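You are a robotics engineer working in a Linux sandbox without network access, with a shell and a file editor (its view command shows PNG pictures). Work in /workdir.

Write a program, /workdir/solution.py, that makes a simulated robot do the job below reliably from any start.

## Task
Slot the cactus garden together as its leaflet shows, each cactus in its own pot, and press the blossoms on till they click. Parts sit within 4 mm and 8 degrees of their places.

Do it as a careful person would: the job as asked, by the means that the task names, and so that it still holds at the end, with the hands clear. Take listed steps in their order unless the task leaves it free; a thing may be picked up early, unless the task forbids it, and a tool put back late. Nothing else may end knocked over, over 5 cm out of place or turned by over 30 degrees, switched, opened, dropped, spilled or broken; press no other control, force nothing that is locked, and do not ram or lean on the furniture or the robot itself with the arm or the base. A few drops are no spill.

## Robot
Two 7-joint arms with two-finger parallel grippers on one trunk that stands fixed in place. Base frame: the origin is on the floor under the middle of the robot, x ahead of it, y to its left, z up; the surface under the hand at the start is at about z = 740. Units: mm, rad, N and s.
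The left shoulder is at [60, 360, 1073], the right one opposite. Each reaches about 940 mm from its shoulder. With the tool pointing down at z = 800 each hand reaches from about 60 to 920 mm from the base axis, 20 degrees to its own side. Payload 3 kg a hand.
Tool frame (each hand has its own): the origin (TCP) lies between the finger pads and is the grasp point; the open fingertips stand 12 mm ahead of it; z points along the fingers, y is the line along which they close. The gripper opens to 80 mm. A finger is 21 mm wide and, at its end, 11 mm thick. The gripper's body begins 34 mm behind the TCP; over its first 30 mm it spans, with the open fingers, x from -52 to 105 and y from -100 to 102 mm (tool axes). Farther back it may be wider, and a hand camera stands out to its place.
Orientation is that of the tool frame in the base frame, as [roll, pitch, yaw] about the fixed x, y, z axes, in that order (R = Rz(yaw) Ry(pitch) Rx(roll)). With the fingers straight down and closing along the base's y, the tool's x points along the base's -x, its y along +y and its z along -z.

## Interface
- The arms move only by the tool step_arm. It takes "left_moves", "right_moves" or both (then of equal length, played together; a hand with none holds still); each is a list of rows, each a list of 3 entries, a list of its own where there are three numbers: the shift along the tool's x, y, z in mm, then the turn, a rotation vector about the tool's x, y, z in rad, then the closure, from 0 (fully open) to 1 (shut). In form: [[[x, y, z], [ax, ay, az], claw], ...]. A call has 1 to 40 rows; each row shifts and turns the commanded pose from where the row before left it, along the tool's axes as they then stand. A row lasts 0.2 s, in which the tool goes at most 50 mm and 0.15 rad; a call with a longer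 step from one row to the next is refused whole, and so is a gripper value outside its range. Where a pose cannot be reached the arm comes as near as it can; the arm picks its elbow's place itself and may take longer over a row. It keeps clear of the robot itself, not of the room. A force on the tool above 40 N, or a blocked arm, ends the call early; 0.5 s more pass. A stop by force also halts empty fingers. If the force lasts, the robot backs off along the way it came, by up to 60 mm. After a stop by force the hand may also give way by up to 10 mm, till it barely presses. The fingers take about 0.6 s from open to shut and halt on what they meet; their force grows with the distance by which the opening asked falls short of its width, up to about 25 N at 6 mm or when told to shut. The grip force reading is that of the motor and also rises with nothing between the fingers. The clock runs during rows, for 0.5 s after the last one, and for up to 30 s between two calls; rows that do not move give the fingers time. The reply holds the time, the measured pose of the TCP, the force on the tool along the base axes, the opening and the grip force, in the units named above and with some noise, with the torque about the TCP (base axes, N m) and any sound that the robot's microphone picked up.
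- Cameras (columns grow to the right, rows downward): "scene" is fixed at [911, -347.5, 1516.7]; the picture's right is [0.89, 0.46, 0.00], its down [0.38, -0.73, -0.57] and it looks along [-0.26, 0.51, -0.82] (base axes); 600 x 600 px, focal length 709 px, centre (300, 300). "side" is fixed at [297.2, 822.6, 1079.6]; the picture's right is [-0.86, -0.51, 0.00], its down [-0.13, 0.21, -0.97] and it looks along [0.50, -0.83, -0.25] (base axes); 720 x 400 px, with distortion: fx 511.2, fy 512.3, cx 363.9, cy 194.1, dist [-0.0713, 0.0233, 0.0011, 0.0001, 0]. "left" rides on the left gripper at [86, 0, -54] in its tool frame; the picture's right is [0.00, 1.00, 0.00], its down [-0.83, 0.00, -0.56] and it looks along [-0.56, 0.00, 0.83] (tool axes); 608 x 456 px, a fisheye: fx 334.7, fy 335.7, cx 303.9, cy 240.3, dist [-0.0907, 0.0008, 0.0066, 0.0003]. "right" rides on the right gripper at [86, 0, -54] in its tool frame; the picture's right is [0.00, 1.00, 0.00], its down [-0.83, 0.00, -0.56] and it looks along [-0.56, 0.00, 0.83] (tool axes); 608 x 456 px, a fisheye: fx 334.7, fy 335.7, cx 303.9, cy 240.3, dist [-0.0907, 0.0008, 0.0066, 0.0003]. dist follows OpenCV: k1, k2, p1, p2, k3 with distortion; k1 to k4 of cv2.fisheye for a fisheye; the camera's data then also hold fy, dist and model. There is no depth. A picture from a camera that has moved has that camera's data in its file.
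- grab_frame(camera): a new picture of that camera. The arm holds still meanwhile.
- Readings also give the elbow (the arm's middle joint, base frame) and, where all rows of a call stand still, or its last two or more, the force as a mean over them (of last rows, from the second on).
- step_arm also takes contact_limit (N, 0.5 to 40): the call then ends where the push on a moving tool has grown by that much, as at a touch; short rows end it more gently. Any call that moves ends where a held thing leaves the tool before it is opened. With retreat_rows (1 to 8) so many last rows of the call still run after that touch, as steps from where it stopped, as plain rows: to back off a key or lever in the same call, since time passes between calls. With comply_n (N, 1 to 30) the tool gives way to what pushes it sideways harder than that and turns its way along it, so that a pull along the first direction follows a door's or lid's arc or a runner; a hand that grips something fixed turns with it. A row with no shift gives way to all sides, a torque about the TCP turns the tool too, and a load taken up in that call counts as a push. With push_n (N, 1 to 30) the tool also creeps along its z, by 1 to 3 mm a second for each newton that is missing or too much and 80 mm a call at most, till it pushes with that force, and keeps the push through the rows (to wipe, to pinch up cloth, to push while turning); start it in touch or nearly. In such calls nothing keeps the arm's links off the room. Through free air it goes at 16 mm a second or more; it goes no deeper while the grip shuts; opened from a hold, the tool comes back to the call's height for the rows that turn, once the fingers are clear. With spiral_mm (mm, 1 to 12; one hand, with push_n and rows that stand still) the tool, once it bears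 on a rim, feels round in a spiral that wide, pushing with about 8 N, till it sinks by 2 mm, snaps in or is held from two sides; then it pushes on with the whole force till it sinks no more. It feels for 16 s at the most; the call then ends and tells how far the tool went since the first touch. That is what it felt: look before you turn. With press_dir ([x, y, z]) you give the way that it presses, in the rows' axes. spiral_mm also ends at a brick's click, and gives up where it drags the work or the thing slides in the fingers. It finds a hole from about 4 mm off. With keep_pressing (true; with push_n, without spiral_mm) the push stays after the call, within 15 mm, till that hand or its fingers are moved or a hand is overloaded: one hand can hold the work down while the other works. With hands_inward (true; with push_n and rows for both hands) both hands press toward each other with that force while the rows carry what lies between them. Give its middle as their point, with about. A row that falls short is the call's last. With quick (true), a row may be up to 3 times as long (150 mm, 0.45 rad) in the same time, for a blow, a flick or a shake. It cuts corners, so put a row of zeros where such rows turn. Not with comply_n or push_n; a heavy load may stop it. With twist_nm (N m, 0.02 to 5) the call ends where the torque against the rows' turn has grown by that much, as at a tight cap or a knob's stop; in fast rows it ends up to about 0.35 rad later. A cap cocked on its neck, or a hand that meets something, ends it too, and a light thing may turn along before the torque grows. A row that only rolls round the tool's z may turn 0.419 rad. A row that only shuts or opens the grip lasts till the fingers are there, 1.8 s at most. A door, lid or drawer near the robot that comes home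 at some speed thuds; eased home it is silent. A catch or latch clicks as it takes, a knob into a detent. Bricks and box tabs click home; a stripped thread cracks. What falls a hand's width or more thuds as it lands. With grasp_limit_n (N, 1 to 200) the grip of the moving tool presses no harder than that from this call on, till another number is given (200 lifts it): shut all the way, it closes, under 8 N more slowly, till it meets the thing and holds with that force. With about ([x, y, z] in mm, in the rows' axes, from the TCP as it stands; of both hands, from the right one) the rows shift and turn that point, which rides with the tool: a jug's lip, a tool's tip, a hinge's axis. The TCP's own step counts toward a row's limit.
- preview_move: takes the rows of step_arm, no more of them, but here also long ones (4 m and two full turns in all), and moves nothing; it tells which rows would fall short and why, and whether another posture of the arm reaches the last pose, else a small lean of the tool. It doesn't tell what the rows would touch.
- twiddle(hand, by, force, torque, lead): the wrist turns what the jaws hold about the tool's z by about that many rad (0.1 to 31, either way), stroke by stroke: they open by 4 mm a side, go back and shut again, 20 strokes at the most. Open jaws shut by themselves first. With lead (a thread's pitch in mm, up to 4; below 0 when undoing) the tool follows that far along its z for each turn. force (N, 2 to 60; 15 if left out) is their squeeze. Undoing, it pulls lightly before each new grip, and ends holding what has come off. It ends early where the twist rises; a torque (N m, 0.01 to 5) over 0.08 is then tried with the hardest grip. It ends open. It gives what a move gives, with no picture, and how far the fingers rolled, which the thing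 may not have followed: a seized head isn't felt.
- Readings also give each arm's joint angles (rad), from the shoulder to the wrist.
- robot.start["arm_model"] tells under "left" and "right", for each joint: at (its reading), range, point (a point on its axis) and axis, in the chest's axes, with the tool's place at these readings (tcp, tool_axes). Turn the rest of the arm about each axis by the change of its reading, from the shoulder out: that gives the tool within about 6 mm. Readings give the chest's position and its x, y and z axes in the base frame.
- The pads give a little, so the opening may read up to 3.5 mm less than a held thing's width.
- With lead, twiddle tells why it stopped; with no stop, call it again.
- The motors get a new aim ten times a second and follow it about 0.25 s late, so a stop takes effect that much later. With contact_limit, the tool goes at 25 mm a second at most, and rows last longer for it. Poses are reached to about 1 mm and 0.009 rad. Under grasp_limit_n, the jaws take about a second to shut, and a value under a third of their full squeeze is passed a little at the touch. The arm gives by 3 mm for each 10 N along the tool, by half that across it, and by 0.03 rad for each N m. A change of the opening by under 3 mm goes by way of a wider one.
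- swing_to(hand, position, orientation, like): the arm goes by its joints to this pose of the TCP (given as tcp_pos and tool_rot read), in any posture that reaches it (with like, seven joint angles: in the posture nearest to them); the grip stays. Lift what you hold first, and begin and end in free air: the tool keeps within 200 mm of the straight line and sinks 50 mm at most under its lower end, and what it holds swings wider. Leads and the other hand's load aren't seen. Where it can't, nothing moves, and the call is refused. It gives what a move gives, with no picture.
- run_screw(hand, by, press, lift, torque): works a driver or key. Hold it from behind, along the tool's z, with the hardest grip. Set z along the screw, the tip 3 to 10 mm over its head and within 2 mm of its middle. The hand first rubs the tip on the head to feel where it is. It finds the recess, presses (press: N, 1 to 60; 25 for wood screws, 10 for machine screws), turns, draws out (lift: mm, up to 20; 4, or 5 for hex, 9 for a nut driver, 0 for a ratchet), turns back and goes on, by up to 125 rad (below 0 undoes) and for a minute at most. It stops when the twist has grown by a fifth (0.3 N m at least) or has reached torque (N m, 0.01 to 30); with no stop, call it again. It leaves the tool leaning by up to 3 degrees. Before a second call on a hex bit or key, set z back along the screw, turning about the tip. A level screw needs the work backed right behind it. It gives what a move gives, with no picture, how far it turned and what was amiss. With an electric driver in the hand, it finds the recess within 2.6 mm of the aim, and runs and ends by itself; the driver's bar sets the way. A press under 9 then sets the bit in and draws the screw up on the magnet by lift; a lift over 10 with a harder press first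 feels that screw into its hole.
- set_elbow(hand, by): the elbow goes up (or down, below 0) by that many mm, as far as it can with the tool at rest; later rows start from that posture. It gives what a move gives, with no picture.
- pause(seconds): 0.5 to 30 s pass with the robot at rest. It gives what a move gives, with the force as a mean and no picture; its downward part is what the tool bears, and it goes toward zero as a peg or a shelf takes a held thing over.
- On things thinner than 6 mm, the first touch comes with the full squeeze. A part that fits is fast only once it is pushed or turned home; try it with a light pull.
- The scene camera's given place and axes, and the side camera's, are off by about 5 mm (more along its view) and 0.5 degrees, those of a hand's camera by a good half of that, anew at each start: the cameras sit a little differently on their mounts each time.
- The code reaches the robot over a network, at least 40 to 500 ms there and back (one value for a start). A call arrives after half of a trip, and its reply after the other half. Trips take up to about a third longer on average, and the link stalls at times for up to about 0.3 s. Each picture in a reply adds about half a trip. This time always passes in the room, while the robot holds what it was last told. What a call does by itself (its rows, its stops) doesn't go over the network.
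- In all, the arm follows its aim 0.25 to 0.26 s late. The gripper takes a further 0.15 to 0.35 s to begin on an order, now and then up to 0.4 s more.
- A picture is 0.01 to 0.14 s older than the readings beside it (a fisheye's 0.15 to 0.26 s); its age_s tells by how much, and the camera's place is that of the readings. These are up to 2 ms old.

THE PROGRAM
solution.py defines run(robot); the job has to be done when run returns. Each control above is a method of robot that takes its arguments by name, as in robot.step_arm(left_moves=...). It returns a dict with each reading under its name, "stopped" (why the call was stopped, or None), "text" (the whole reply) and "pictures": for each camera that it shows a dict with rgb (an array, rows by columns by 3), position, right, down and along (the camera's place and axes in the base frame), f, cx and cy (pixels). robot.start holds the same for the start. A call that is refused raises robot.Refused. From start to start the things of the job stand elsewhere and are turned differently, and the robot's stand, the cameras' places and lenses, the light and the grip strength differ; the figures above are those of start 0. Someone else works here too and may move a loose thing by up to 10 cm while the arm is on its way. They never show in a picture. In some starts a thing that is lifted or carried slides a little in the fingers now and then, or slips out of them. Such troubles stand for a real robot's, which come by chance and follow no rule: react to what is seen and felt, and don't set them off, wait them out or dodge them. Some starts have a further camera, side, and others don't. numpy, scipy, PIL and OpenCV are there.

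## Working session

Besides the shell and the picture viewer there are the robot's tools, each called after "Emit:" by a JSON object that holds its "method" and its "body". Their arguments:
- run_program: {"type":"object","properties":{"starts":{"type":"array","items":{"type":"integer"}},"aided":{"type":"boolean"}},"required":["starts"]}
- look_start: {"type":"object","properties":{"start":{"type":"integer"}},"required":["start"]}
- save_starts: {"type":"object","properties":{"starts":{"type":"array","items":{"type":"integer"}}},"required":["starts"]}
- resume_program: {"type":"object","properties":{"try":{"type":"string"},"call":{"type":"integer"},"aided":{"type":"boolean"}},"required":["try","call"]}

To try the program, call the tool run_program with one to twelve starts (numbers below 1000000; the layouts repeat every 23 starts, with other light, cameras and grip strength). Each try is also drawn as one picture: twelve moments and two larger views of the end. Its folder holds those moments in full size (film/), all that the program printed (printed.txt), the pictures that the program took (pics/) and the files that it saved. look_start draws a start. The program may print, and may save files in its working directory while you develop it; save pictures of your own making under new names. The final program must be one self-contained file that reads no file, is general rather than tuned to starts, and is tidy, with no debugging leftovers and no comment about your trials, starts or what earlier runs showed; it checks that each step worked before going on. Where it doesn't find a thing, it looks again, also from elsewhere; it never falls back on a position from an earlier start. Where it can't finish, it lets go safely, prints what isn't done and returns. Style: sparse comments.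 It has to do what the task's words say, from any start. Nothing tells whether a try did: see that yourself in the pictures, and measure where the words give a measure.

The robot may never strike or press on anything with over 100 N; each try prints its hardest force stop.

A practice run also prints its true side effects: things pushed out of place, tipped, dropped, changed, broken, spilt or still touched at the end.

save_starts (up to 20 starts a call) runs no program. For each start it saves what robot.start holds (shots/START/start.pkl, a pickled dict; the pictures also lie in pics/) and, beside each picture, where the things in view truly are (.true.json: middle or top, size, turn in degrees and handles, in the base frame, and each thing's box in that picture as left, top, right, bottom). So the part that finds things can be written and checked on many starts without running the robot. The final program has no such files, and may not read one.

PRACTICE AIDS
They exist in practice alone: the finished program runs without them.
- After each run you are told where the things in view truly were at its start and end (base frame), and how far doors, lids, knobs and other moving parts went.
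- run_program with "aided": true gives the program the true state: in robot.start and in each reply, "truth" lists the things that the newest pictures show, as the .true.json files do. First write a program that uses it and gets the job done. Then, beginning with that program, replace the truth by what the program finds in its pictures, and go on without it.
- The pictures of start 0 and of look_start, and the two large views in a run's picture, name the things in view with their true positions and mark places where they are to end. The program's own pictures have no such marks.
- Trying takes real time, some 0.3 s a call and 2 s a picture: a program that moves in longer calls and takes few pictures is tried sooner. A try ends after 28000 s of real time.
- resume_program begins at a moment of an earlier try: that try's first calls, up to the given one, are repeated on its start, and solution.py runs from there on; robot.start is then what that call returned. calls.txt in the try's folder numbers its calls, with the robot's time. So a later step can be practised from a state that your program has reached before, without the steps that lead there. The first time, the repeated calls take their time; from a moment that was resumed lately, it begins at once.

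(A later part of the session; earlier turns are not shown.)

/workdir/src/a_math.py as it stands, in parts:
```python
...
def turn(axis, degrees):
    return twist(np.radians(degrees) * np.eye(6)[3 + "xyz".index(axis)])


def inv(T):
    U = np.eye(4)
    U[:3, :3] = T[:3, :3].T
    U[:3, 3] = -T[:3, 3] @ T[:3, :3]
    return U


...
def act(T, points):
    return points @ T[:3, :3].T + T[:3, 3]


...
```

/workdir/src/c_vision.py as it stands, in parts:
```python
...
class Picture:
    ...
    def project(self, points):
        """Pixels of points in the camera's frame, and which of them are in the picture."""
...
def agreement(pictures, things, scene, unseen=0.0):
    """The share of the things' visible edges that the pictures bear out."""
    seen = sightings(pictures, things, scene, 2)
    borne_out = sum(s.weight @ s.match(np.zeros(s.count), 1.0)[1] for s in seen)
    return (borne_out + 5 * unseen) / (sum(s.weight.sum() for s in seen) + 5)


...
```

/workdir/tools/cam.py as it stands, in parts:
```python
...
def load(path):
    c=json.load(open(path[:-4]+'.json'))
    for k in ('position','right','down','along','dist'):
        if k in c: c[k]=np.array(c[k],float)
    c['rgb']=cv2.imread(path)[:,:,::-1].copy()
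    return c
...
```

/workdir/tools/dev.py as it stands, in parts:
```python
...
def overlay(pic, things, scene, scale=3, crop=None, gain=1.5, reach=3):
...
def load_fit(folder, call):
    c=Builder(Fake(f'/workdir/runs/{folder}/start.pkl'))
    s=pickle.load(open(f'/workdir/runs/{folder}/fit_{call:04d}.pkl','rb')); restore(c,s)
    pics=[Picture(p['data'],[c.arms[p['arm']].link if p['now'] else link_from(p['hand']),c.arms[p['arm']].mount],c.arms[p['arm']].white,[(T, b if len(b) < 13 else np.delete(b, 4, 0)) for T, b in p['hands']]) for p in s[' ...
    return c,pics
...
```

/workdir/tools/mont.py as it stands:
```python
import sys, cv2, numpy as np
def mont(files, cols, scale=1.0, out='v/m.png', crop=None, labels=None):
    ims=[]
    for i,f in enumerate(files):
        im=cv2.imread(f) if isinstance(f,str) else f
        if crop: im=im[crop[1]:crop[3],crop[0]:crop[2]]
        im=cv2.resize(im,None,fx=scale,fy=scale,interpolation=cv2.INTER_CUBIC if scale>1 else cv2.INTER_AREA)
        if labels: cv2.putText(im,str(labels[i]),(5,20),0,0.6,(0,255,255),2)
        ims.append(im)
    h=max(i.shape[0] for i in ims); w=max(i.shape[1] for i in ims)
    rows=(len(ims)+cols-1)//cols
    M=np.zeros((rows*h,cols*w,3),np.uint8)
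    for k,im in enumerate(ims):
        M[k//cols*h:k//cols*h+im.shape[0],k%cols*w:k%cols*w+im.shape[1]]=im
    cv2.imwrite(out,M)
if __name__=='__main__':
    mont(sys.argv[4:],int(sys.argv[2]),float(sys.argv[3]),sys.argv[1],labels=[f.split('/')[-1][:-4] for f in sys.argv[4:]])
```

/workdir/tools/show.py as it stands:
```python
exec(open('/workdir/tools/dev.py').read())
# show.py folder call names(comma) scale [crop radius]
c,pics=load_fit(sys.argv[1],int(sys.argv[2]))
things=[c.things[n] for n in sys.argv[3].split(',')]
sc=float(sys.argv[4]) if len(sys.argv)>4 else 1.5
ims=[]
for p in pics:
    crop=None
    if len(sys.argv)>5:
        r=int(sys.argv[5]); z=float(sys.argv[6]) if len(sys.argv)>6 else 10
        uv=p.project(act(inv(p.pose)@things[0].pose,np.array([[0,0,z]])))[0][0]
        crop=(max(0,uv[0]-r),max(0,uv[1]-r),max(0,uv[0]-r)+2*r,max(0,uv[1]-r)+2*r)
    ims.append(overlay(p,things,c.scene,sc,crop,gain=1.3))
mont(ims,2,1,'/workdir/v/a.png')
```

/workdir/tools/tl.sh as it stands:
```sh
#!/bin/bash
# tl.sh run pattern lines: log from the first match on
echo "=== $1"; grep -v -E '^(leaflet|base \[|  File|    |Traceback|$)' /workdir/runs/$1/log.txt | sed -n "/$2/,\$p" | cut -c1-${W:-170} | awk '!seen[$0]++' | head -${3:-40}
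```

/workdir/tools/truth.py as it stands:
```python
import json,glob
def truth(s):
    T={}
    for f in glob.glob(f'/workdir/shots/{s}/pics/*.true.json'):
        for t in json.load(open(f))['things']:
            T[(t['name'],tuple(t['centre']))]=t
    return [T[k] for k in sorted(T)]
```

```bash
cd /workdir; ls runs/025_start16 | head -80 | tr '\n' ' '; ls runs/019_start12 | grep -v pkl; tools/tl.sh 025_start16 '^sign' 60; tools/tl.sh 025_start10 '^blossom' 70
```

```text
calls.txt film film.png fit_0030.pkl fit_0033.pkl fit_0038.pkl fit_0051.pkl fit_0054.pkl fit_0061.pkl fit_0065.pkl fit_0070.pkl fit_0082.pkl fit_0085.pkl fit_0092.pkl fit_0097.pkl fit_0101.pkl fit_0113.pkl fit_0116.pkl fit_0123.pkl fit_0129.pkl fit_0132.pkl fit_0145.pkl fit_0148.pkl fit_0155.pkl fit_0161.pkl fit_0164.pkl fit_0169.pkl fit_0173.pkl fit_0177.pkl fit_0189.pkl fit_0192.pkl fit_0205.pkl fit_0211.pkl fit_0214.pkl fit_0225.pkl fit_0228.pkl fit_0235.pkl fit_0239.pkl fit_0242.pkl fit_0254.pkl fit_0257.pkl fit_0264.pkl fit_0269.pkl fit_0272.pkl fit_0285.pkl fit_0288.pkl fit_0295.pkl fit_0299.pkl fit_0302.pkl fit_0314.pkl fit_0317.pkl fit_0324.pkl fit_0328.pkl fit_0331.pkl fit_0343.pkl fit_0346.pkl fit_0353.pkl fit_0359.pkl fit_0364.pkl fit_0375.pkl fit_0378.pkl fit_0385.pkl fit_0391.pkl fit_0394.pkl fit_0412.pkl fit_0415.pkl fit_0422.pkl fit_0426.pkl fit_0429.pkl fit_0440.pkl fit_0443.pkl fit_0450.pkl fit_0455.pkl fit_0458.pkl fit_0470.pkl fit_0473.pkl fit_0480.pkl fit_0485.pkl fit_0488.pkl fit_0500.pkl calls.txt
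film
film.png
log.txt
moves.txt
pics
printed.txt
replies.txt
solution.py
=== 025_start16
sign r w66 t54 y-179 e0/0 r3,1 s19,45 c68
  agree [0.48]
refused it found no way there; nothing moved right [601.31 277.93 834.99] [609.41 235.99 837.91] [ 95.  73.  49.  24.  -1. -26.] [-67.  65.  19.  63.  53.  37.  77.]
refused it found no way there; nothing moved right [601.31 277.93 880.  ] [609.41 235.99 837.91] [ 95.  71.  47.  22.  -2. -27.] [-65.  60.  16.  67.  56.  40.  79.]
refused it found no way there; nothing moved right [601.31 277.93 920.  ] [609.25 236.02 920.51] [ 88.  64.  41.  19.  -2. -27.] [-62.  55.  11.  68.  59.  42.  80.]
TROUBLE no way to the sign
#578 trouble t=1035 cpu=162
sign l w66 t52 y-179 e0/0 r3,0 s3,36 c79
  wide sign [0.38 0.39] [ 0.44  0.53 -1.04 -1.56  0.02 -0.44]
  agree [0.47]
  agree [0.49]
 pick [-0.55  0.91 -0.81 -1.61  0.18 -0.21] [0.43, 0.46]
 width 64.9 66 [-0.4  0.7  0.6]
  then l w65 t52 y-179 e0/0 r30,0 s8,36 c67
refused it found no way there; nothing moved left [ 601.73  275.82 1020.  ] [601.73 275.82 829.32] [502. 466. 419. 391. 407. 471.] [  25.    2.   -7.  151.   32.  -27. -1
  wide sign [0.37 0.38 0.39 0.28 0.3 ] [ 5.2  -0.07 -4.07  0.26 -1.93 -0.17]
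  agree [0.45 0.44]
 slip [ 5.23 -0.07 -4.08  0.24 -1.95 -0.16] off [ 1.77 -0.05 41.61 -0.08 -1.86  0.14] True
  wide sign [0.33 0.19 0.35 0.32 0.32] [-19.32   0.15   7.23   0.01   0.74   0.9 ]
  agree [0.4  0.34]
 slip [-14.27   0.11   2.47   0.23  -1.06   0.74] off [ 6.01  0.91 -4.04 -0.67  0.98 -0.46] True
  wide sign [0.28 0.17 0.39 0.27 0.26] [ 7.33  0.23  1.37  0.23 -4.21 -0.69]
  agree [0.46 0.42]
 slip [-6.88  0.42  3.93  0.48 -5.25  0.05] off [-3.99 -1.48 17.    0.27 -4.09  0.66] True
  wide sign [0.27 0.22 0.29 0.22 0.2 ] [ 2.1  -0.34 -7.25 -0.55 15.93 -1.  ]
  agree [0.34 0.38]
 slip [-4.34  0.15 -2.98 -0.04 10.72 -0.9 ] off [-3.09  0.82 19.7   1.15 16.03  0.05] True
  wide sign [0.15 0.22 0.2  0.18 0.25] [-27.68   0.12   9.41   0.1    7.    -1.53]
  agree [0.37 0.54]
 slip [-29.9    0.7   11.25  -0.04  17.78  -2.43] off [  6.05   1.04 -14.18   1.18   7.09   0.93] True
#611 hover sign t=1088 cpu=169
 insert [0. 0.] -2.29 False 
  agree [0.21]
 placed [ 0.13  0.02 -0.01 -0.01  0.08  0.09]
#617 sign done t=1096 cpu=169
=== 025_start10
blossom 0 r w22 t0 y134 e0/0 r3,7 s54,37 c7
  agree [0.5]
  agree [0.49]
 pick [ 0.95  0.5   0.5   0.19 -0.24  0.02] [0.46, 0.47]
 width 23.9 22 [-0.2  0.2 -0.5]
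  then r w24 t0 y-45 e0/0 r30,7 s60,37 c1
  agree [0.36 0.44]
 slip [ 0.03 -0.04 -0.52 -0.41 -1.07  0.06] off [ 0.24 -2.07 33.61  1.64  1.41  0.33] True
  agree [0.36 0.47]
 slip [-0.29 -0.03 -0.26 -0.58 -1.04 -0.05] off [-0.08  0.94 12.57 -0.12  0.49 -0.29] True
#403 hover blossom 0 t=824 cpu=109
 insert [0. 0.] 0.5 True heard: snap
  agree [0.45]
 placed [0.15 0.06 0.09 0.19 1.36 0.5 ]
#409 blossom 0 done t=832 cpu=110
blossom 1 r w22 t0 y134 e0/0 r3,10 s60,43 c7
  wide blossom 1 [0.49 0.49] [-0.11  0.4   0.5  -1.67  1.69 -0.57]
  agree [0.56]
  agree [0.48]
 pick [-0.29  0.25 -0.12 -1.53  1.62  0.02] [0.51, 0.46]
 width 22.1 22 [-0.8  0.1  0.2]
  then r w23 t0 y134 e0/0 r23,10 s60,43 c0
  agree [0.28 0.35]
 slip [ 1.39 -0.08 -0.88 -0.13 -1.61 -0.18] off [ 1.22 -0.25 33.18  1.21  2.29  0.06] True
  agree [0.28 0.36]
 slip [ 1.1  -0.12 -0.74 -0.12 -1.6  -0.28] off [-0.29  0.15 12.86  0.05 -0.05  0.32] True
#432 hover blossom 1 t=881 cpu=115
 insert [0. 0.] 0.39 True heard: snap
  wide blossom 1 [0.35 0.41] [0.29 0.37 0.17 1.58 0.55 8.21]
  agree [0.47]
 placed [0.34 0.34 0.17 1.57 0.6  8.24]
blossom 1 r w22 t0 y134 e0/0 r11,10 s43,43 c0
  agree [0.39]
  wide blossom 1 [0.38 0.39] [-0.75 -3.19  1.97 -3.71  3.57  2.11]
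 pick [-0.91 -2.63  1.08 -4.08  1.46  1.23] [0.2, 0.43]
 width 22.9 22 [-0.1 -0.3  0.3]
  then r w23 t0 y74 e0/0 r30,11 s47,43 c0
refused it found no way there; nothing moved left [501.37 -86.46 988.68] [ 380.06  174.8  1013.6 ] [261. 212. 165. 117.  69.  32.] [ 43.  11.   6. 128.  46.   8. -56.]
refused it found no way there; nothing moved left [ 501.37  -86.46 1020.  ] [ 380.06  174.8  1013.6 ] [261. 214. 169. 124.  76.  33.] [ 41.   8.   6. 129.  37.  11. -47.]
refused it found no way there; nothing moved left [ 501.37  -86.46 1060.  ] [ 379.56  175.01 1060.06] [260. 214. 170. 127.  86.  46.] [ 46.   4.   0. 128.  31.  15. -41.]
refused it found no way there; nothing moved left [ 555.35  -87.64 1014.03] [ 379.56  175.01 1060.06] [260. 216. 171. 127.  79.  28.] [ 37.  16.   3. 112.  28.  35. -61.]
refused it found no way there; nothing moved left [ 555.35  -87.64 1060.  ] [ 379.56  175.01 1060.06] [260. 217. 174. 131.  89.  40.] [ 36.  13.   3. 110.  25.  40. -57.]
refused it found no way there; nothing moved left [ 555.35  -87.64 1100.  ] [ 379.56  175.01 1060.06] [260. 217. 177. 135.  93.  44.] [ 41.  11.  -2. 107.  24.  45. -56.]
refused it found no way there; nothing moved left [ 480.92  -51.04 1049.03] [ 379.56  175.01 1060.06] [260. 222. 186. 150. 113.  78.] [ 54.  -1. -10. 131.  16.  25. -29.]
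refused it found no way there; nothing moved left [ 480.92  -51.04 1060.  ] [ 379.97  174.56 1013.09] [261. 224. 187. 150. 114.  79.] [ 30.  -2.  14. 131.  16.  27. -29.]
refused it found no way there; nothing moved left [ 480.92  -51.04 1100.  ] [ 379.97  174.56 1013.09] [261. 223. 187. 151. 114.  77.] [ 49.  -5.  -5. 128.  13.  32. -26.]
  wide pegged tall [0.15 0.16] [ 0.45  0.02  1.03 -5.81 -0.09  6.81]
  agree [0.3  0.21]
 slip [-0.66  0.09  1.37  0.18 -0.96 -0.08] off [ -8.93 -12.32  29.99   5.85  -3.16  -3.82] True
  wide orange pot [0.46 0.47] [0.03 0.51 0.87 0.32 2.29 0.57]
  wide pegged tall [0.18 0.2 ] [-3.72  0.5  -1.98 -0.46 -3.45  1.26]
  agree [0.29 0.25]
 slip [-1.    0.    1.54 -0.37 -2.31  0.53] off [  2.52 -15.83  12.64   7.55   0.38  -3.67] True
  agree [0.32 0.23]
 slip [-1.95  0.07  2.15  0.46 -1.18 -0.15] off [ 2.47 -8.63  9.58  1.8  -0.35  0.85] True
  agree [0.33 0.17]
  look for base 0.28
find base [0.3, 0.3, 0.23, 0.22] [ 578.88 -219.8   740.88]
  found base [-0.55 -0.44 -0.07 -0.16  0.07  0.25]
  look for orange pot 0.12
find orange pot [0.33, 0.29, 0.22, 0.2, 0.19, 0.19, 0.17] [ 550.25 -230.31  740.89]
  found orange pot [-27.24  12.07 -13.06   0.9   -4.7  -10.1 ]
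  look for broad tall 0.27
find broad tall [0.3, 0.28, 0.24, 0.16] [ 552.25 -229.07  740.83]
  found broad tall [ 1.86 -0.76 -5.98  0.33 -2.33 22.32]
  look for pegged tall 0.16
find pegged tall [0.21, 0.18] [ 596.78 -257.16  740.9 ]
find pegged tall [0.28, 0.18, 0.17] [ 555.05 -217.1   740.02]
  found pegged tall [ 1.04 11.73  1.05  8.1  -1.31 82.79]
TROUBLE the pegged tall was not where it had been
```

View /workdir/start0/pics/000_scene.png

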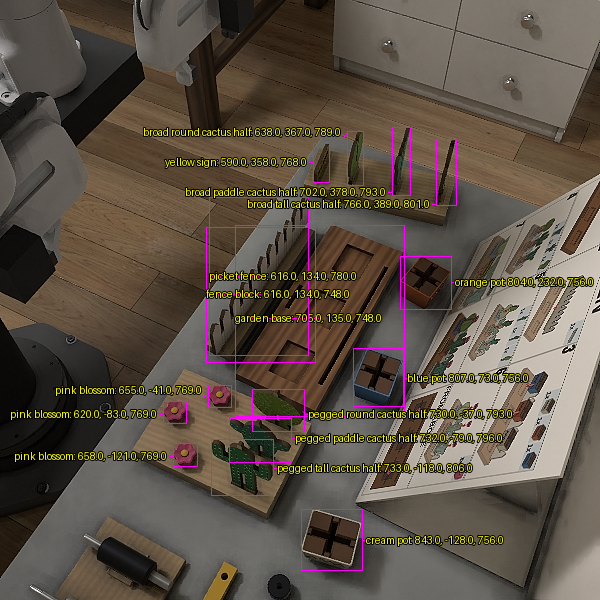

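```bash
cd /workdir; export OMP_NUM_THREADS=1 OPENBLAS_NUM_THREADS=1; ls runs/025_start16 | grep -E 'fit_0(59|6)'; python3 tools/show.py 025_start16 598 sign,base 1.6; grep -n -i sign runs/025_start16/moves.txt; tail -5 runs/025_start16/printed.txt
```

```text
fit_0598.pkl
fit_0601.pkl
fit_0604.pkl
fit_0607.pkl
fit_0610.pkl
fit_0617.pkl
3:1 yellow sign [603.0, 278.0, 768.0] yaw -91.0 tilt 0 FIRST
134:591 yellow sign [601.0, 276.0, 794.0] yaw -91.0 tilt 1
135:592 yellow sign [601.0, 277.0, 818.0] yaw -91.0 tilt 1
136:594 yellow sign [594.0, 101.0, 889.0] yaw -89.0 tilt 1
137:595 yellow sign [666.0, 67.0, 798.0] yaw -89.0 tilt 1
138:599 yellow sign [667.0, 66.0, 772.0] yaw -89.0 tilt 2
139:602 yellow sign [674.0, 69.0, 786.0] yaw -89.0 tilt 2
140:605 yellow sign [668.0, 67.0, 783.0] yaw -90.0 tilt 5
141:608 yellow sign [670.0, 67.0, 777.0] yaw -90.0 tilt 11
142:611 yellow sign [682.0, 67.0, 803.0] yaw -91.0 tilt 18
145:613 yellow sign [682.0, 67.0, 788.0] yaw -91.0 tilt 18
147:614 yellow sign [684.0, 67.0, 771.0] yaw -89.0 tilt 25
Trying again: no way to the sign
ALL DONE
calls 620 rss 461 cpu 170
```

View /workdir/v/a.png

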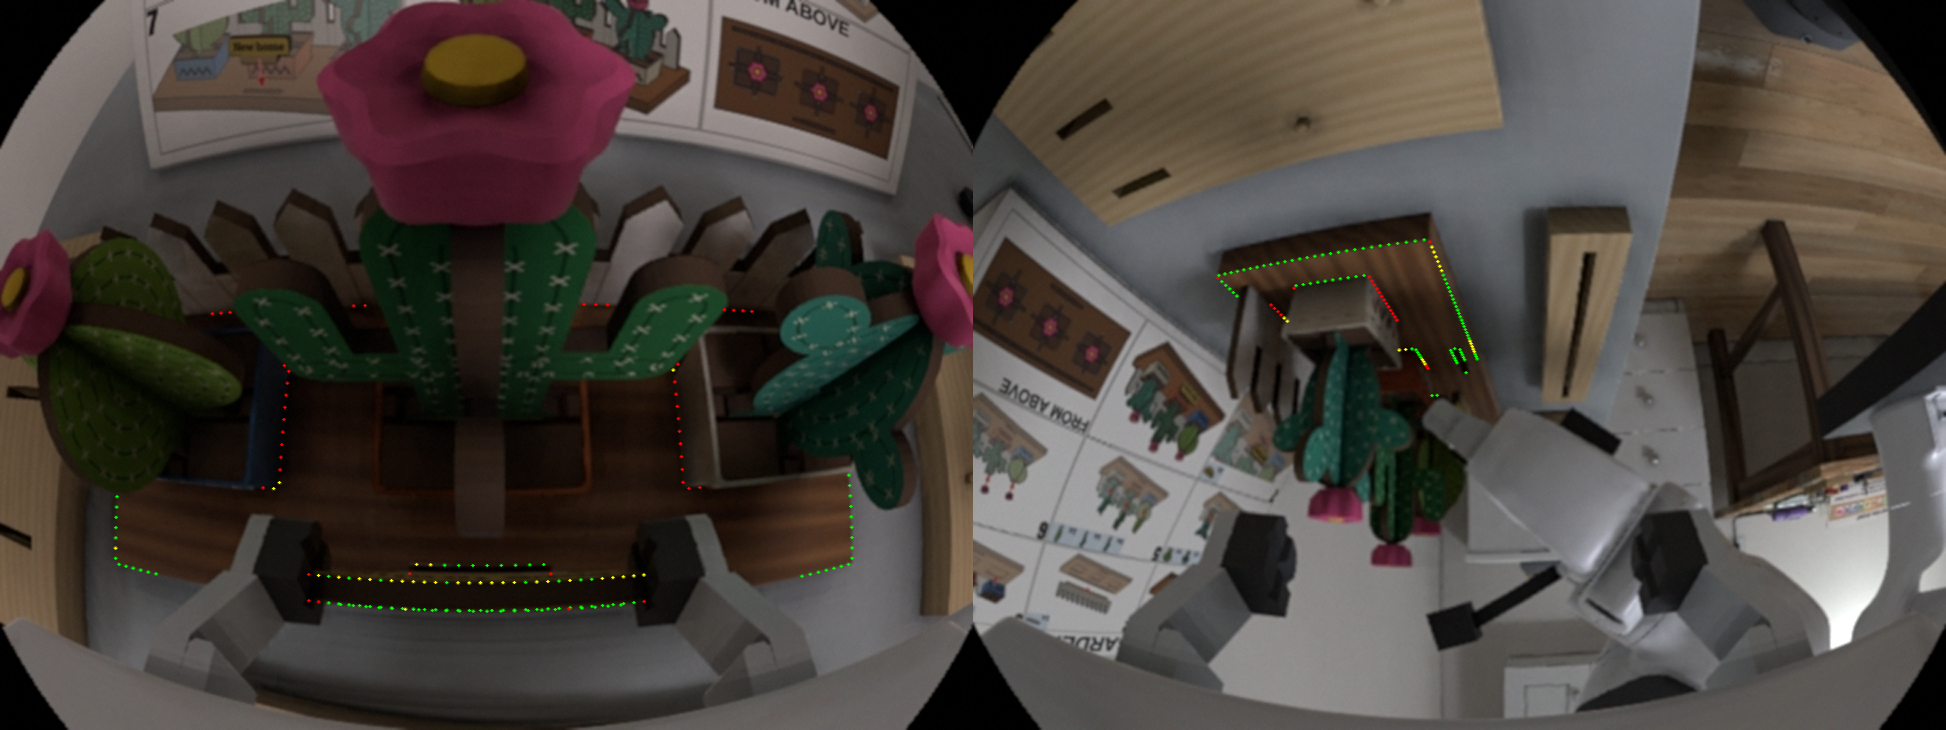

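```bash
cd /workdir; for r in 019_start12 025_start16 025_start5 025_start22 025_start1 025_start10; do echo == $r; grep -A1 -E '^ insert.*snap' runs/$r/log.txt >/dev/null; awk '/^blossom 0 [lr] /{p=1} /^sign /{p=0} p' runs/$r/log.txt | grep -E '^ width|^ placed|^base.*blossom|^blossom|^ slip' | cut -c1-140 | head -24; done
```

```text
== 019_start12
blossom 0 r w22 t8 y89 e0/0 r2,7 s54,14 c9
 width 23.5 22 [-0.7  0.1 -0.7]
 slip [ 0.44  0.28 -0.25  0.26 -2.14 -0.16] off [ 0.23  0.08 28.84  0.85  2.06  0.27] True
 slip [ 0.44  0.18 -0.33  0.23 -2.23  0.13] off [ 0.22 -0.19 12.73  0.14  0.41 -0.55] True
 placed [ 0.12 -0.39 -0.09  0.15  1.14  0.1 ]
base [-0.9  0.5  0.2] 0.4; blossom 0 [0.2 0.9 0.1] -29.7
blossom 1 l w22 t0 y-89 e0/0 r3,10 s28,46 c5
 width 23.9 22 [ 0.2 -0.1  0.1]
 slip [ 0.    0.03 -1.    0.67 -0.88 -0.11] off [ 1.3   1.07 28.39 -0.83  2.8   0.23] True
 slip [-0.83  0.01 -0.47  0.82 -1.27 -0.  ] off [-0.92  0.33 11.57  0.18  0.2   0.09] True
 placed [ 0.22  0.23 -0.1  -0.09  1.25  0.3 ]
base [-1.  -0.4  0.4] 0.1; blossom 1 [-0.2 -0.8  0.2] 29.4
blossom 2 r w22 t0 y89 e0/0 r3,10 s61,49 c5
 width 23.9 22 [-0.3  1.2 -0.6]
 slip [ 0.61  0.22 -1.15 -0.34 -1.81 -0.08] off [ 2.16 -0.65 29.13 -1.3   1.76  0.26] True
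 slip [ 1.17  0.15 -1.49 -0.46 -1.3   0.27] off [-0.68 -0.47 13.25  0.32 -0.37 -0.79] True
 placed [-0.02 -0.37  0.03 -0.08  0.76 -0.13]
base [ 1.  -0.7  0.4] -0.6; blossom 2 [-0.7 -0.4  0.8] 29.5
== 025_start16
blossom 0 r w25 t14 y60 e0/0 r2,5 s37,17 c17
 width 23.5 25 [-0.2 -0.2  0.7]
 slip [ 0.08  0.33 -1.12 -0.15 -2.94 -0.08] off [ 1.29  0.27 34.22  2.12  2.96 -0.39] True
 slip [-0.08  0.39 -1.01 -0.09 -2.98 -0.18] off [-0.58 -0.47 12.9   0.73  0.37  0.23] True
 placed [ 0.34 -0.28  0.04  0.21 -0.18  0.05]
base [-0.6 -0.4  0. ] 0.5; blossom 0 [-0.6 -0.4 -0.1] 29.8
blossom 1 r w22 t0 y90 e0/0 r3,10 s56,21 c7
 width 23.5 22 [ 0.4  0.5 -0.5]
 slip [ 0.33  0.34 -0.31 -0.08 -1.45  0.02] off [ 1.03  1.02 32.84  0.25  1.92 -0.24] True
 slip [ 0.65  0.32 -0.49 -0.18 -1.64 -0.11] off [ 0.49  0.83 12.58  0.12  0.8  -0.06] True
 placed [-0.11  0.06 -0.05  0.15  1.37  0.08]
base [-0.6 -0.3  0.1] 0.5; blossom 1 [-0.7  0.3  0.1] 29.8
blossom 2 r w22 t0 y90 e0/0 r3,10 s60,42 c6
 width 23.4 22 [-0.9  0.9 -0.1]
 slip [ 0.37  0.37 -0.38 -0.07 -0.78  0.26] off [ 0.34 -1.06 33.42  0.83  0.91 -0.64] True
 slip [ 0.8   0.37 -0.61  0.12 -1.34  0.14] off [-0.19  0.66 13.43  0.59  0.59  0.35] True
 placed [-0.42 -0.01  0.06  0.07  0.83 -0.02]
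base [-0.6 -0.8  0.1] 0.4; blossom 2 [-0.5 -0.   0.1] -30.0
== 025_start5
blossom 0 r w22 t8 y89 e0/0 r2,7 s55,12 c12
 width 23.6 22 [ 0.2 -0.8  0. ]
 slip [-0.98  0.07 -0.21 -0.33 -1.48 -0.05] off [ 0.41  1.38 33.61  0.16  2.68  0.68] True
 slip [-1.14  0.16 -0.09 -0.17 -1.49 -0.07] off [ 0.19 -0.6  12.4   0.06  0.26 -0.34] True
 placed [-0.07 -0.26 -0.04  0.15  1.47  0.32]
base [-1.1 -0.1  0.7] -0.3; blossom 0 [-1.8 -0.3  0.7] 30.0
blossom 1 r w22 t0 y87 e0/0 r3,10 s59,35 c6
 width 23.7 22 [-1.2  0.3  0.8]
 slip [-0.21  0.15 -1.93 -0.18 -0.66 -0.03] off [ 3.3  -1.73 34.63 -0.49  1.11 -1.8 ] True
 slip [-0.65  0.14 -1.67 -0.3  -0.75  0.05] off [-1.58 -0.83 13.59 -0.38  0.64 -0.25] True
 placed [-0.12  0.12 -0.07 -0.2   1.41 -0.34]
base [0.3 0.5 0.8] 0.0; blossom 1 [-0.3  0.9  1.1] -29.3
blossom 2 r w22 t0 y90 e0/0 r3,10 s53,50 c6
 width 23.4 22 [-0.4  0.  -0.5]
 slip [-0.42  0.13 -0.64 -0.21 -1.18  0.06] off [ 0.64 -1.18 34.07 -0.3   1.51  0.25] True
 slip [ 0.21  0.18 -0.84 -0.03 -1.9   0.13] off [ 0.18 -0.22 13.25 -0.53  1.06 -0.38] True
 placed [-0.05 -0.09  0.   -0.05  0.6   0.03]
base [0.3 0.9 0.7] -0.2; blossom 2 [-0.   0.7  0.4] 30.0
== 025_start22
blossom 0 r w22 t0 y85 e0/0 r3,7 s60,14 c8
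 width 23.8 22 [0.  0.1 0. ]
 slip [ 0.65  0.24 -0.61 -0.53 -1.34  0.37] off [ 1.85  0.56 32.93 -1.65  2.05 -0.52] True
 slip [ 0.95  0.23 -0.84  0.12 -1.17  0.09] off [ 0.21  0.7  13.63  0.89  0.32  0.37] True
 placed [-0.08  0.09 -0.02 -0.08  1.16 -0.19]
base [-0.5  0.1 -0.2] -0.1; blossom 0 [-0.7  0.1  0.1] 29.7
blossom 1 r w22 t0 y86 e0/0 r3,10 s51,40 c7
 width 22.5 22 [-1.   0.7  0. ]
 slip [ 0.58 -0.02  0.7  -1.58 -1.74  5.26] off [-1.69 -0.76 31.2   2.12  1.37 -5.52] True
 slip [ 0.98  0.06  0.42 -0.89 -1.33  4.75] off [ 0.11 -0.17 14.45 -0.43 -0.57  0.53] True
 placed [-0.14 -0.18 -0.05  0.22  0.28 -1.1 ]
base [-0.3 -0.  -0.3] 0.1; blossom 1 [-0.8 -0.4 -0. ] -26.8
blossom 2 r w22 t0 y86 e0/0 r3,10 s54,54 c6
 width 22.2 22 [ 0.5 -0.5  0.6]
 slip [ 0.84  0.2  -0.9   0.05 -1.17  0.27] off [ 1.79 -0.25 33.2  -1.27  1.72  0.27] True
 slip [ 1.4   0.2  -1.25 -0.43 -1.75  0.32] off [ 0.46  0.3  13.24 -0.5   0.53 -0.41] True
 placed [-0.48 -0.63 -0.09 -1.43  1.72 -9.21]
blossom 2 r w22 t0 y86 e0/0 r10,10 s54,53 c1
 width 22.3 22 [ 0.4 -0.2  0.4]
 slip [-0.63  0.67 33.77 -0.21 -1.39  0.62] off [-0.27  0.04 -0.37 -0.96  1.21  0.83] True
 slip [ 0.8   0.46 46.06 -0.87 -7.74  3.82] off [-0.41 -0.52  0.69 -3.94  5.14 -3.04] True
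 slip [-0.57  0.33 56.9  -1.11 -6.1   4.59] off [ 0.89 -0.12 -0.04  0.85 -1.57 -1.16] True
 slip [-2.39  0.72 68.57 -1.15 -4.08  6.3 ] off [ 0.74  0.41 -0.1   1.13 -2.13 -1.41] True
 slip [-2.37  1.26 79.78 -0.13 -1.76  7.55] off [ 0.49  0.44 -0.15  1.98 -1.14 -1.1 ] True
== 025_start1
blossom 0 r w22 t1 y30 e0/0 r3,7 s56,6 c8
 width 22.3 22 [-0.3  0.8 -0.4]
 slip [ 0.99  0.11 -0.51  0.38 -0.59  0.4 ] off [ 2.13 -2.4  33.9   1.56  2.43  0.27] True
blossom 0 NONE
== 025_start10
blossom 0 r w22 t0 y134 e0/0 r3,7 s54,37 c7
 width 23.9 22 [-0.2  0.2 -0.5]
 slip [ 0.03 -0.04 -0.52 -0.41 -1.07  0.06] off [ 0.24 -2.07 33.61  1.64  1.41  0.33] True
 slip [-0.29 -0.03 -0.26 -0.58 -1.04 -0.05] off [-0.08  0.94 12.57 -0.12  0.49 -0.29] True
 placed [0.15 0.06 0.09 0.19 1.36 0.5 ]
base [-0.3  0.7  0.6] 0.2; blossom 0 [-0.3  0.2  0.8] -29.7
blossom 1 r w22 t0 y134 e0/0 r3,10 s60,43 c7
 width 22.1 22 [-0.8  0.1  0.2]
 slip [ 1.39 -0.08 -0.88 -0.13 -1.61 -0.18] off [ 1.22 -0.25 33.18  1.21  2.29  0.06] True
 slip [ 1.1  -0.12 -0.74 -0.12 -1.6  -0.28] off [-0.29  0.15 12.86  0.05 -0.05  0.32] True
 placed [0.34 0.34 0.17 1.57 0.6  8.24]
blossom 1 r w22 t0 y134 e0/0 r11,10 s43,43 c0
 width 22.9 22 [-0.1 -0.3  0.3]
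 slip [-0.66  0.09  1.37  0.18 -0.96 -0.08] off [ -8.93 -12.32  29.99   5.85  -3.16  -3.82] True
 slip [-1.    0.    1.54 -0.37 -2.31  0.53] off [  2.52 -15.83  12.64   7.55   0.38  -3.67] True
 slip [-1.95  0.07  2.15  0.46 -1.18 -0.15] off [ 2.47 -8.63  9.58  1.8  -0.35  0.85] True
blossom 1 r w23 t2 y57 e0/0 r30,9 s6,40 c0
blossom 1 r w23 t1 y57 e0/0 r30,9 s6,43 c0
```

```bash
cd /workdir; grep -n -B1 "out of reach" runs/025_start1/replies.txt | cut -c1-900 | head -8; grep -h -o "out of reach[^|]*" runs/0*/replies.txt | sed 's/[0-9.]\+/N/g' | sort | uniq -c; python3 - <<'E'
import pickle
s=pickle.load(open('/workdir/runs/025_start1/start.pkl','rb'))
print(s['arm_model']['right']['range'])
print([t for t in s['truth'] if 'blossom' in t['name']][0])
E
```

```text
827-420 step_arm R n=5 {}
828:   t: 749.1 | left_tcp_pos: [769.3, 240.7, 991.9] | left_tool_rot: [3.137, 0.444, 1.045] | left_force: [-0.5, 0.0, -0.1] | left_torque: [0.0, 0.01, -0.03] | left_gripper_width: 13.5 | left_finger_force: 0.1 | left_joint angles: [-0.016, 0.77, 0.122, 1.134, 0.319, 1.443, -2.087] | left_elbow: [338.8, 353.3, 1245.8] | right_tcp_pos: [705.7, 122.0, 882.8] | right_tool_rot: [3.132, -0.011, -2.613] | right_force: [-0.7, -0.2, 0.1] | right_torque: [-0.02, 0.0, -0.03] | right_gripper_width: 22.3 | right_finger_force: 38.9 | right_joint angles: [0.635, 1.299, 0.009, 0.454, 0.003, 1.398, 0.11] | right_elbow: [322.0, -167.4, 1079.8] | right hand out of reach, approached as far as the arm can: row 3 (row 3: the arm is stretched; short by 7.0 mm and 0.017 rad) | right joints allow a turn about the tool's z of: [1.92, -3.84] | chest position: [-0.7, 0.1, 1073.7] | chest axes: [[1.0, 0.0, 0.0], [0
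      1 out of reach, approached as far as the arm can: row N (row N: the arm is stretched; short by N mm and N rad) 
      1 out of reach, approached as far as the arm can: row N (row N: the arm would meet the other arm; short by N mm and N rad) 
[[-2.86234, 2.86234], [-1.72788, 1.72788], [-2.86234, 2.86234], [0.10472, 3.03687], [-2.86234, 2.86234], [-0.57596, 3.12414], [-3.64774, 2.07694]]
{'name': 'pink blossom', 'centre': [628.0, -165.0, 769.0], 'size': [25.0, 25.0, 14.0], 'yaw': 5.0, 'tilt': 0, 'foot_top_z': [762.0, 776.0]}
```

```bash
cd /workdir; export OMP_NUM_THREADS=1 OPENBLAS_NUM_THREADS=1; ls runs/025_start10 | grep -E 'fit_04[0-4]' | tr '\n' ' '; cat > /tmp/t1.py <<'E'
exec(open('/workdir/tools/dev.py').read())
def log(*a): pass
ims=[]
for folder,call,name in (('025_start10',428,'blossom 1'),('025_start10',431,'blossom 1'),('025_start10',402,'blossom 0')):
    import os
    while not os.path.exists(f'/workdir/runs/{folder}/fit_{call:04d}.pkl'): call-=1
    c,pics=load_fit(folder,call); t=c.things[name]; arm=t.carrier
    base=t.pose; res=[]
    for a in range(-30,31,5):
        t.link.pose=t.link.mean@turn('z',a)
        res.append([agreement([p],[t],c.scene) for p in pics])
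    print(call,np.array(res).T)
    t.link.pose=t.link.mean
    for p in pics:
        uv=p.project(act(inv(p.pose)@t.pose,np.array([[0,0,10]])))[0][0]; r=60
        ims.append(overlay(p,[t],c.scene,4,(max(0,uv[0]-r),max(0,uv[1]-r),max(0,uv[0]-r)+2*r,max(0,uv[1]-r)+2*r),gain=1.5))
mont(ims[2:],4,1,'/workdir/v/a.png')
E
python3 /tmp/t1.py
```

```text
fit_0402.pkl fit_0409.pkl fit_0414.pkl fit_0417.pkl fit_0428.pkl fit_0431.pkl fit_0438.pkl fit_0442.pkl fit_0445.pkl 428 [[0.21 0.22 0.22 0.21 0.22 0.23 0.26 0.27 0.27 0.24 0.23 0.21 0.21]
 [0.16 0.17 0.15 0.15 0.14 0.15 0.14 0.14 0.13 0.14 0.17 0.16 0.16]]
431 [[0.2  0.2  0.21 0.2  0.2  0.22 0.23 0.25 0.25 0.24 0.22 0.21 0.2 ]
 [0.25 0.25 0.23 0.24 0.24 0.26 0.26 0.25 0.25 0.26 0.27 0.26 0.25]]
402 [[0.18 0.18 0.17 0.22 0.23 0.28 0.35 0.29 0.23 0.19 0.19 0.19 0.18]
 [0.18 0.18 0.2  0.2  0.21 0.18 0.19 0.18 0.2  0.2  0.2  0.18 0.18]]
```

View /workdir/v/a.png

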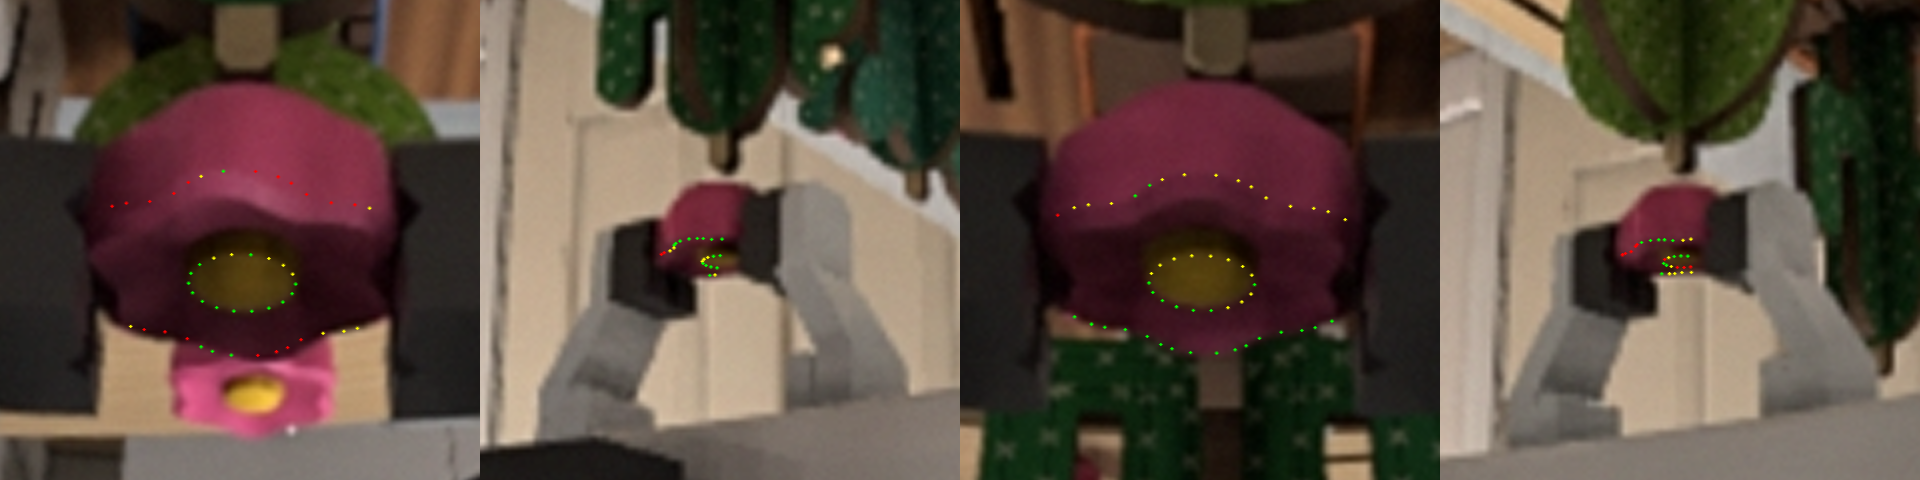

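```bash
cd /workdir; export OMP_NUM_THREADS=1 OPENBLAS_NUM_THREADS=1; grep -h -A1 -E "TRUE SLIDE" runs/02[45]*/log.txt | cut -c1-150 | head -30; echo; grep -h -E "^  wide" runs/02[45]*/log.txt | grep -E "\[[^]]+ [^]]+ [^]]+ [^]]+ [^]]+\] \[" | cut -c1-130 | head -40; grep -h -o "stopped: [^|]*" runs/0*/replies.txt | sed 's/[0-9.]\+/N/g' | sort | uniq -c | sort -rn | cut -c1-220
```

```text
  TRUE SLIDE 165 cream pot [-0.51 -0.2  -3.51] 51.7
  agree [0.63 0.6 ]
--
  TRUE SLIDE 257 broad paddle [-0.06 -1.76  8.1 ] 4.7
  wide broad paddle [0.4  0.49 0.49 0.49 0.3 ] [ 0.5   0.25  7.53  0.14 -0.31 -0.28]
--
  TRUE SLIDE 363 pegged paddle [ 2.48  0.61 -1.81] 4.6
#363 hover pegged paddle t=642 cpu=114
--
  TRUE SLIDE 395 pegged round [-2.7  -0.56  1.33] 4.6
 insert [0. 0.] -3.33 False 
--
  TRUE SLIDE 273 broad round [ 1.29 -3.01 -0.4 ] 4.9
  then l w5 t0 y-45 e0/0 r30,14 s47,55 c0
--
  TRUE SLIDE 489 blossom 1 [ 2.39 -0.48 -3.43] 22.4
SWING [-0.05 -0.02  0.05 -0.01 -0.01  0.01  0.01] [12.4   0.95]
--
  TRUE SLIDE 506 blossom 1 [-0.47 -1.84 -2.71] 22.6
SWING [-0.04 -0.01  0.04 -0.   -0.    0.    0.  ] [6.59 0.77]
  TRUE SLIDE 507 blossom 1 [ 1.78  2.77 -0.56] 22.5
  wide blossom 1 [0.16 0.22 0.11 0.1  0.05] [-0.83 -0.63 -2.7   0.38 17.77 -0.82]
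--
  TRUE SLIDE 86 fence [ 0.04 -0.73  3.6 ] 4.7
  agree [0.55 0.6 ]
--
  TRUE SLIDE 146 cream pot [-0.1  -0.58 -4.39] 51.8
 in hand 51.8 [-0.35  0.36  3.31  0.23  0.09  0.53] [0.55 0.49 0.44 0.21 0.2 ]
--
  TRUE SLIDE 320 broad round [-2.16  1.3   2.62] 5.0

  wide broad paddle [0.4  0.49 0.49 0.49 0.3 ] [ 0.5   0.25  7.53  0.14 -0.31 -0.28]
  wide pegged round [0.42 0.5  0.5  0.5  0.5 ] [ 2.94 -0.05  6.93 -0.04 -0.1   0.32]
  wide blossom 1 [0.16 0.22 0.11 0.1  0.05] [-0.83 -0.63 -2.7   0.38 17.77 -0.82]
  wide sign [0.37 0.38 0.39 0.28 0.3 ] [ 5.2  -0.07 -4.07  0.26 -1.93 -0.17]
  wide sign [0.33 0.19 0.35 0.32 0.32] [-19.32   0.15   7.23   0.01   0.74   0.9 ]
  wide sign [0.28 0.17 0.39 0.27 0.26] [ 7.33  0.23  1.37  0.23 -4.21 -0.69]
  wide sign [0.27 0.22 0.29 0.22 0.2 ] [ 2.1  -0.34 -7.25 -0.55 15.93 -1.  ]
  wide sign [0.15 0.22 0.2  0.18 0.25] [-27.68   0.12   9.41   0.1    7.    -1.53]
  wide fence [0.18 0.18 0.49 0.49 0.49] [-1.06  0.27 18.4   0.33  0.08 -0.05]
  wide broad tall [0.26 0.22 0.27 0.31 0.43] [ 0.78  0.13 29.87  0.26  0.85 -0.34]
  wide blossom 1 [0.29 0.32 0.2  0.11 0.11] [ 0.19  0.    0.94 -1.69 -1.94  5.37]
  wide blossom 2 [0.07 0.01 0.06 0.12 0.21] [-1.64  0.31 33.37 -1.11 -3.11  1.07]
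  wide blossom 2 [0.09 0.28 0.29 0.3  0.31] [ 1.48 -0.32 12.54 -0.83 -6.31  3.34]
  wide blossom 2 [0.1  0.27 0.27 0.28 0.23] [-0.05 -0.26 11.12 -0.2   1.78  0.8 ]
  wide blossom 2 [0.22 0.27 0.28 0.27 0.22] [-0.2   0.28 11.12  0.    2.42  2.  ]
  wide blossom 2 [0.09 0.26 0.28 0.29 0.26] [ 0.79  0.22 11.31  1.34  2.21  1.18]
  wide blue pot [0.56 0.57 0.56 0.24 0.23] [-0.58  0.23  0.66  0.06 -4.11  0.17]
```

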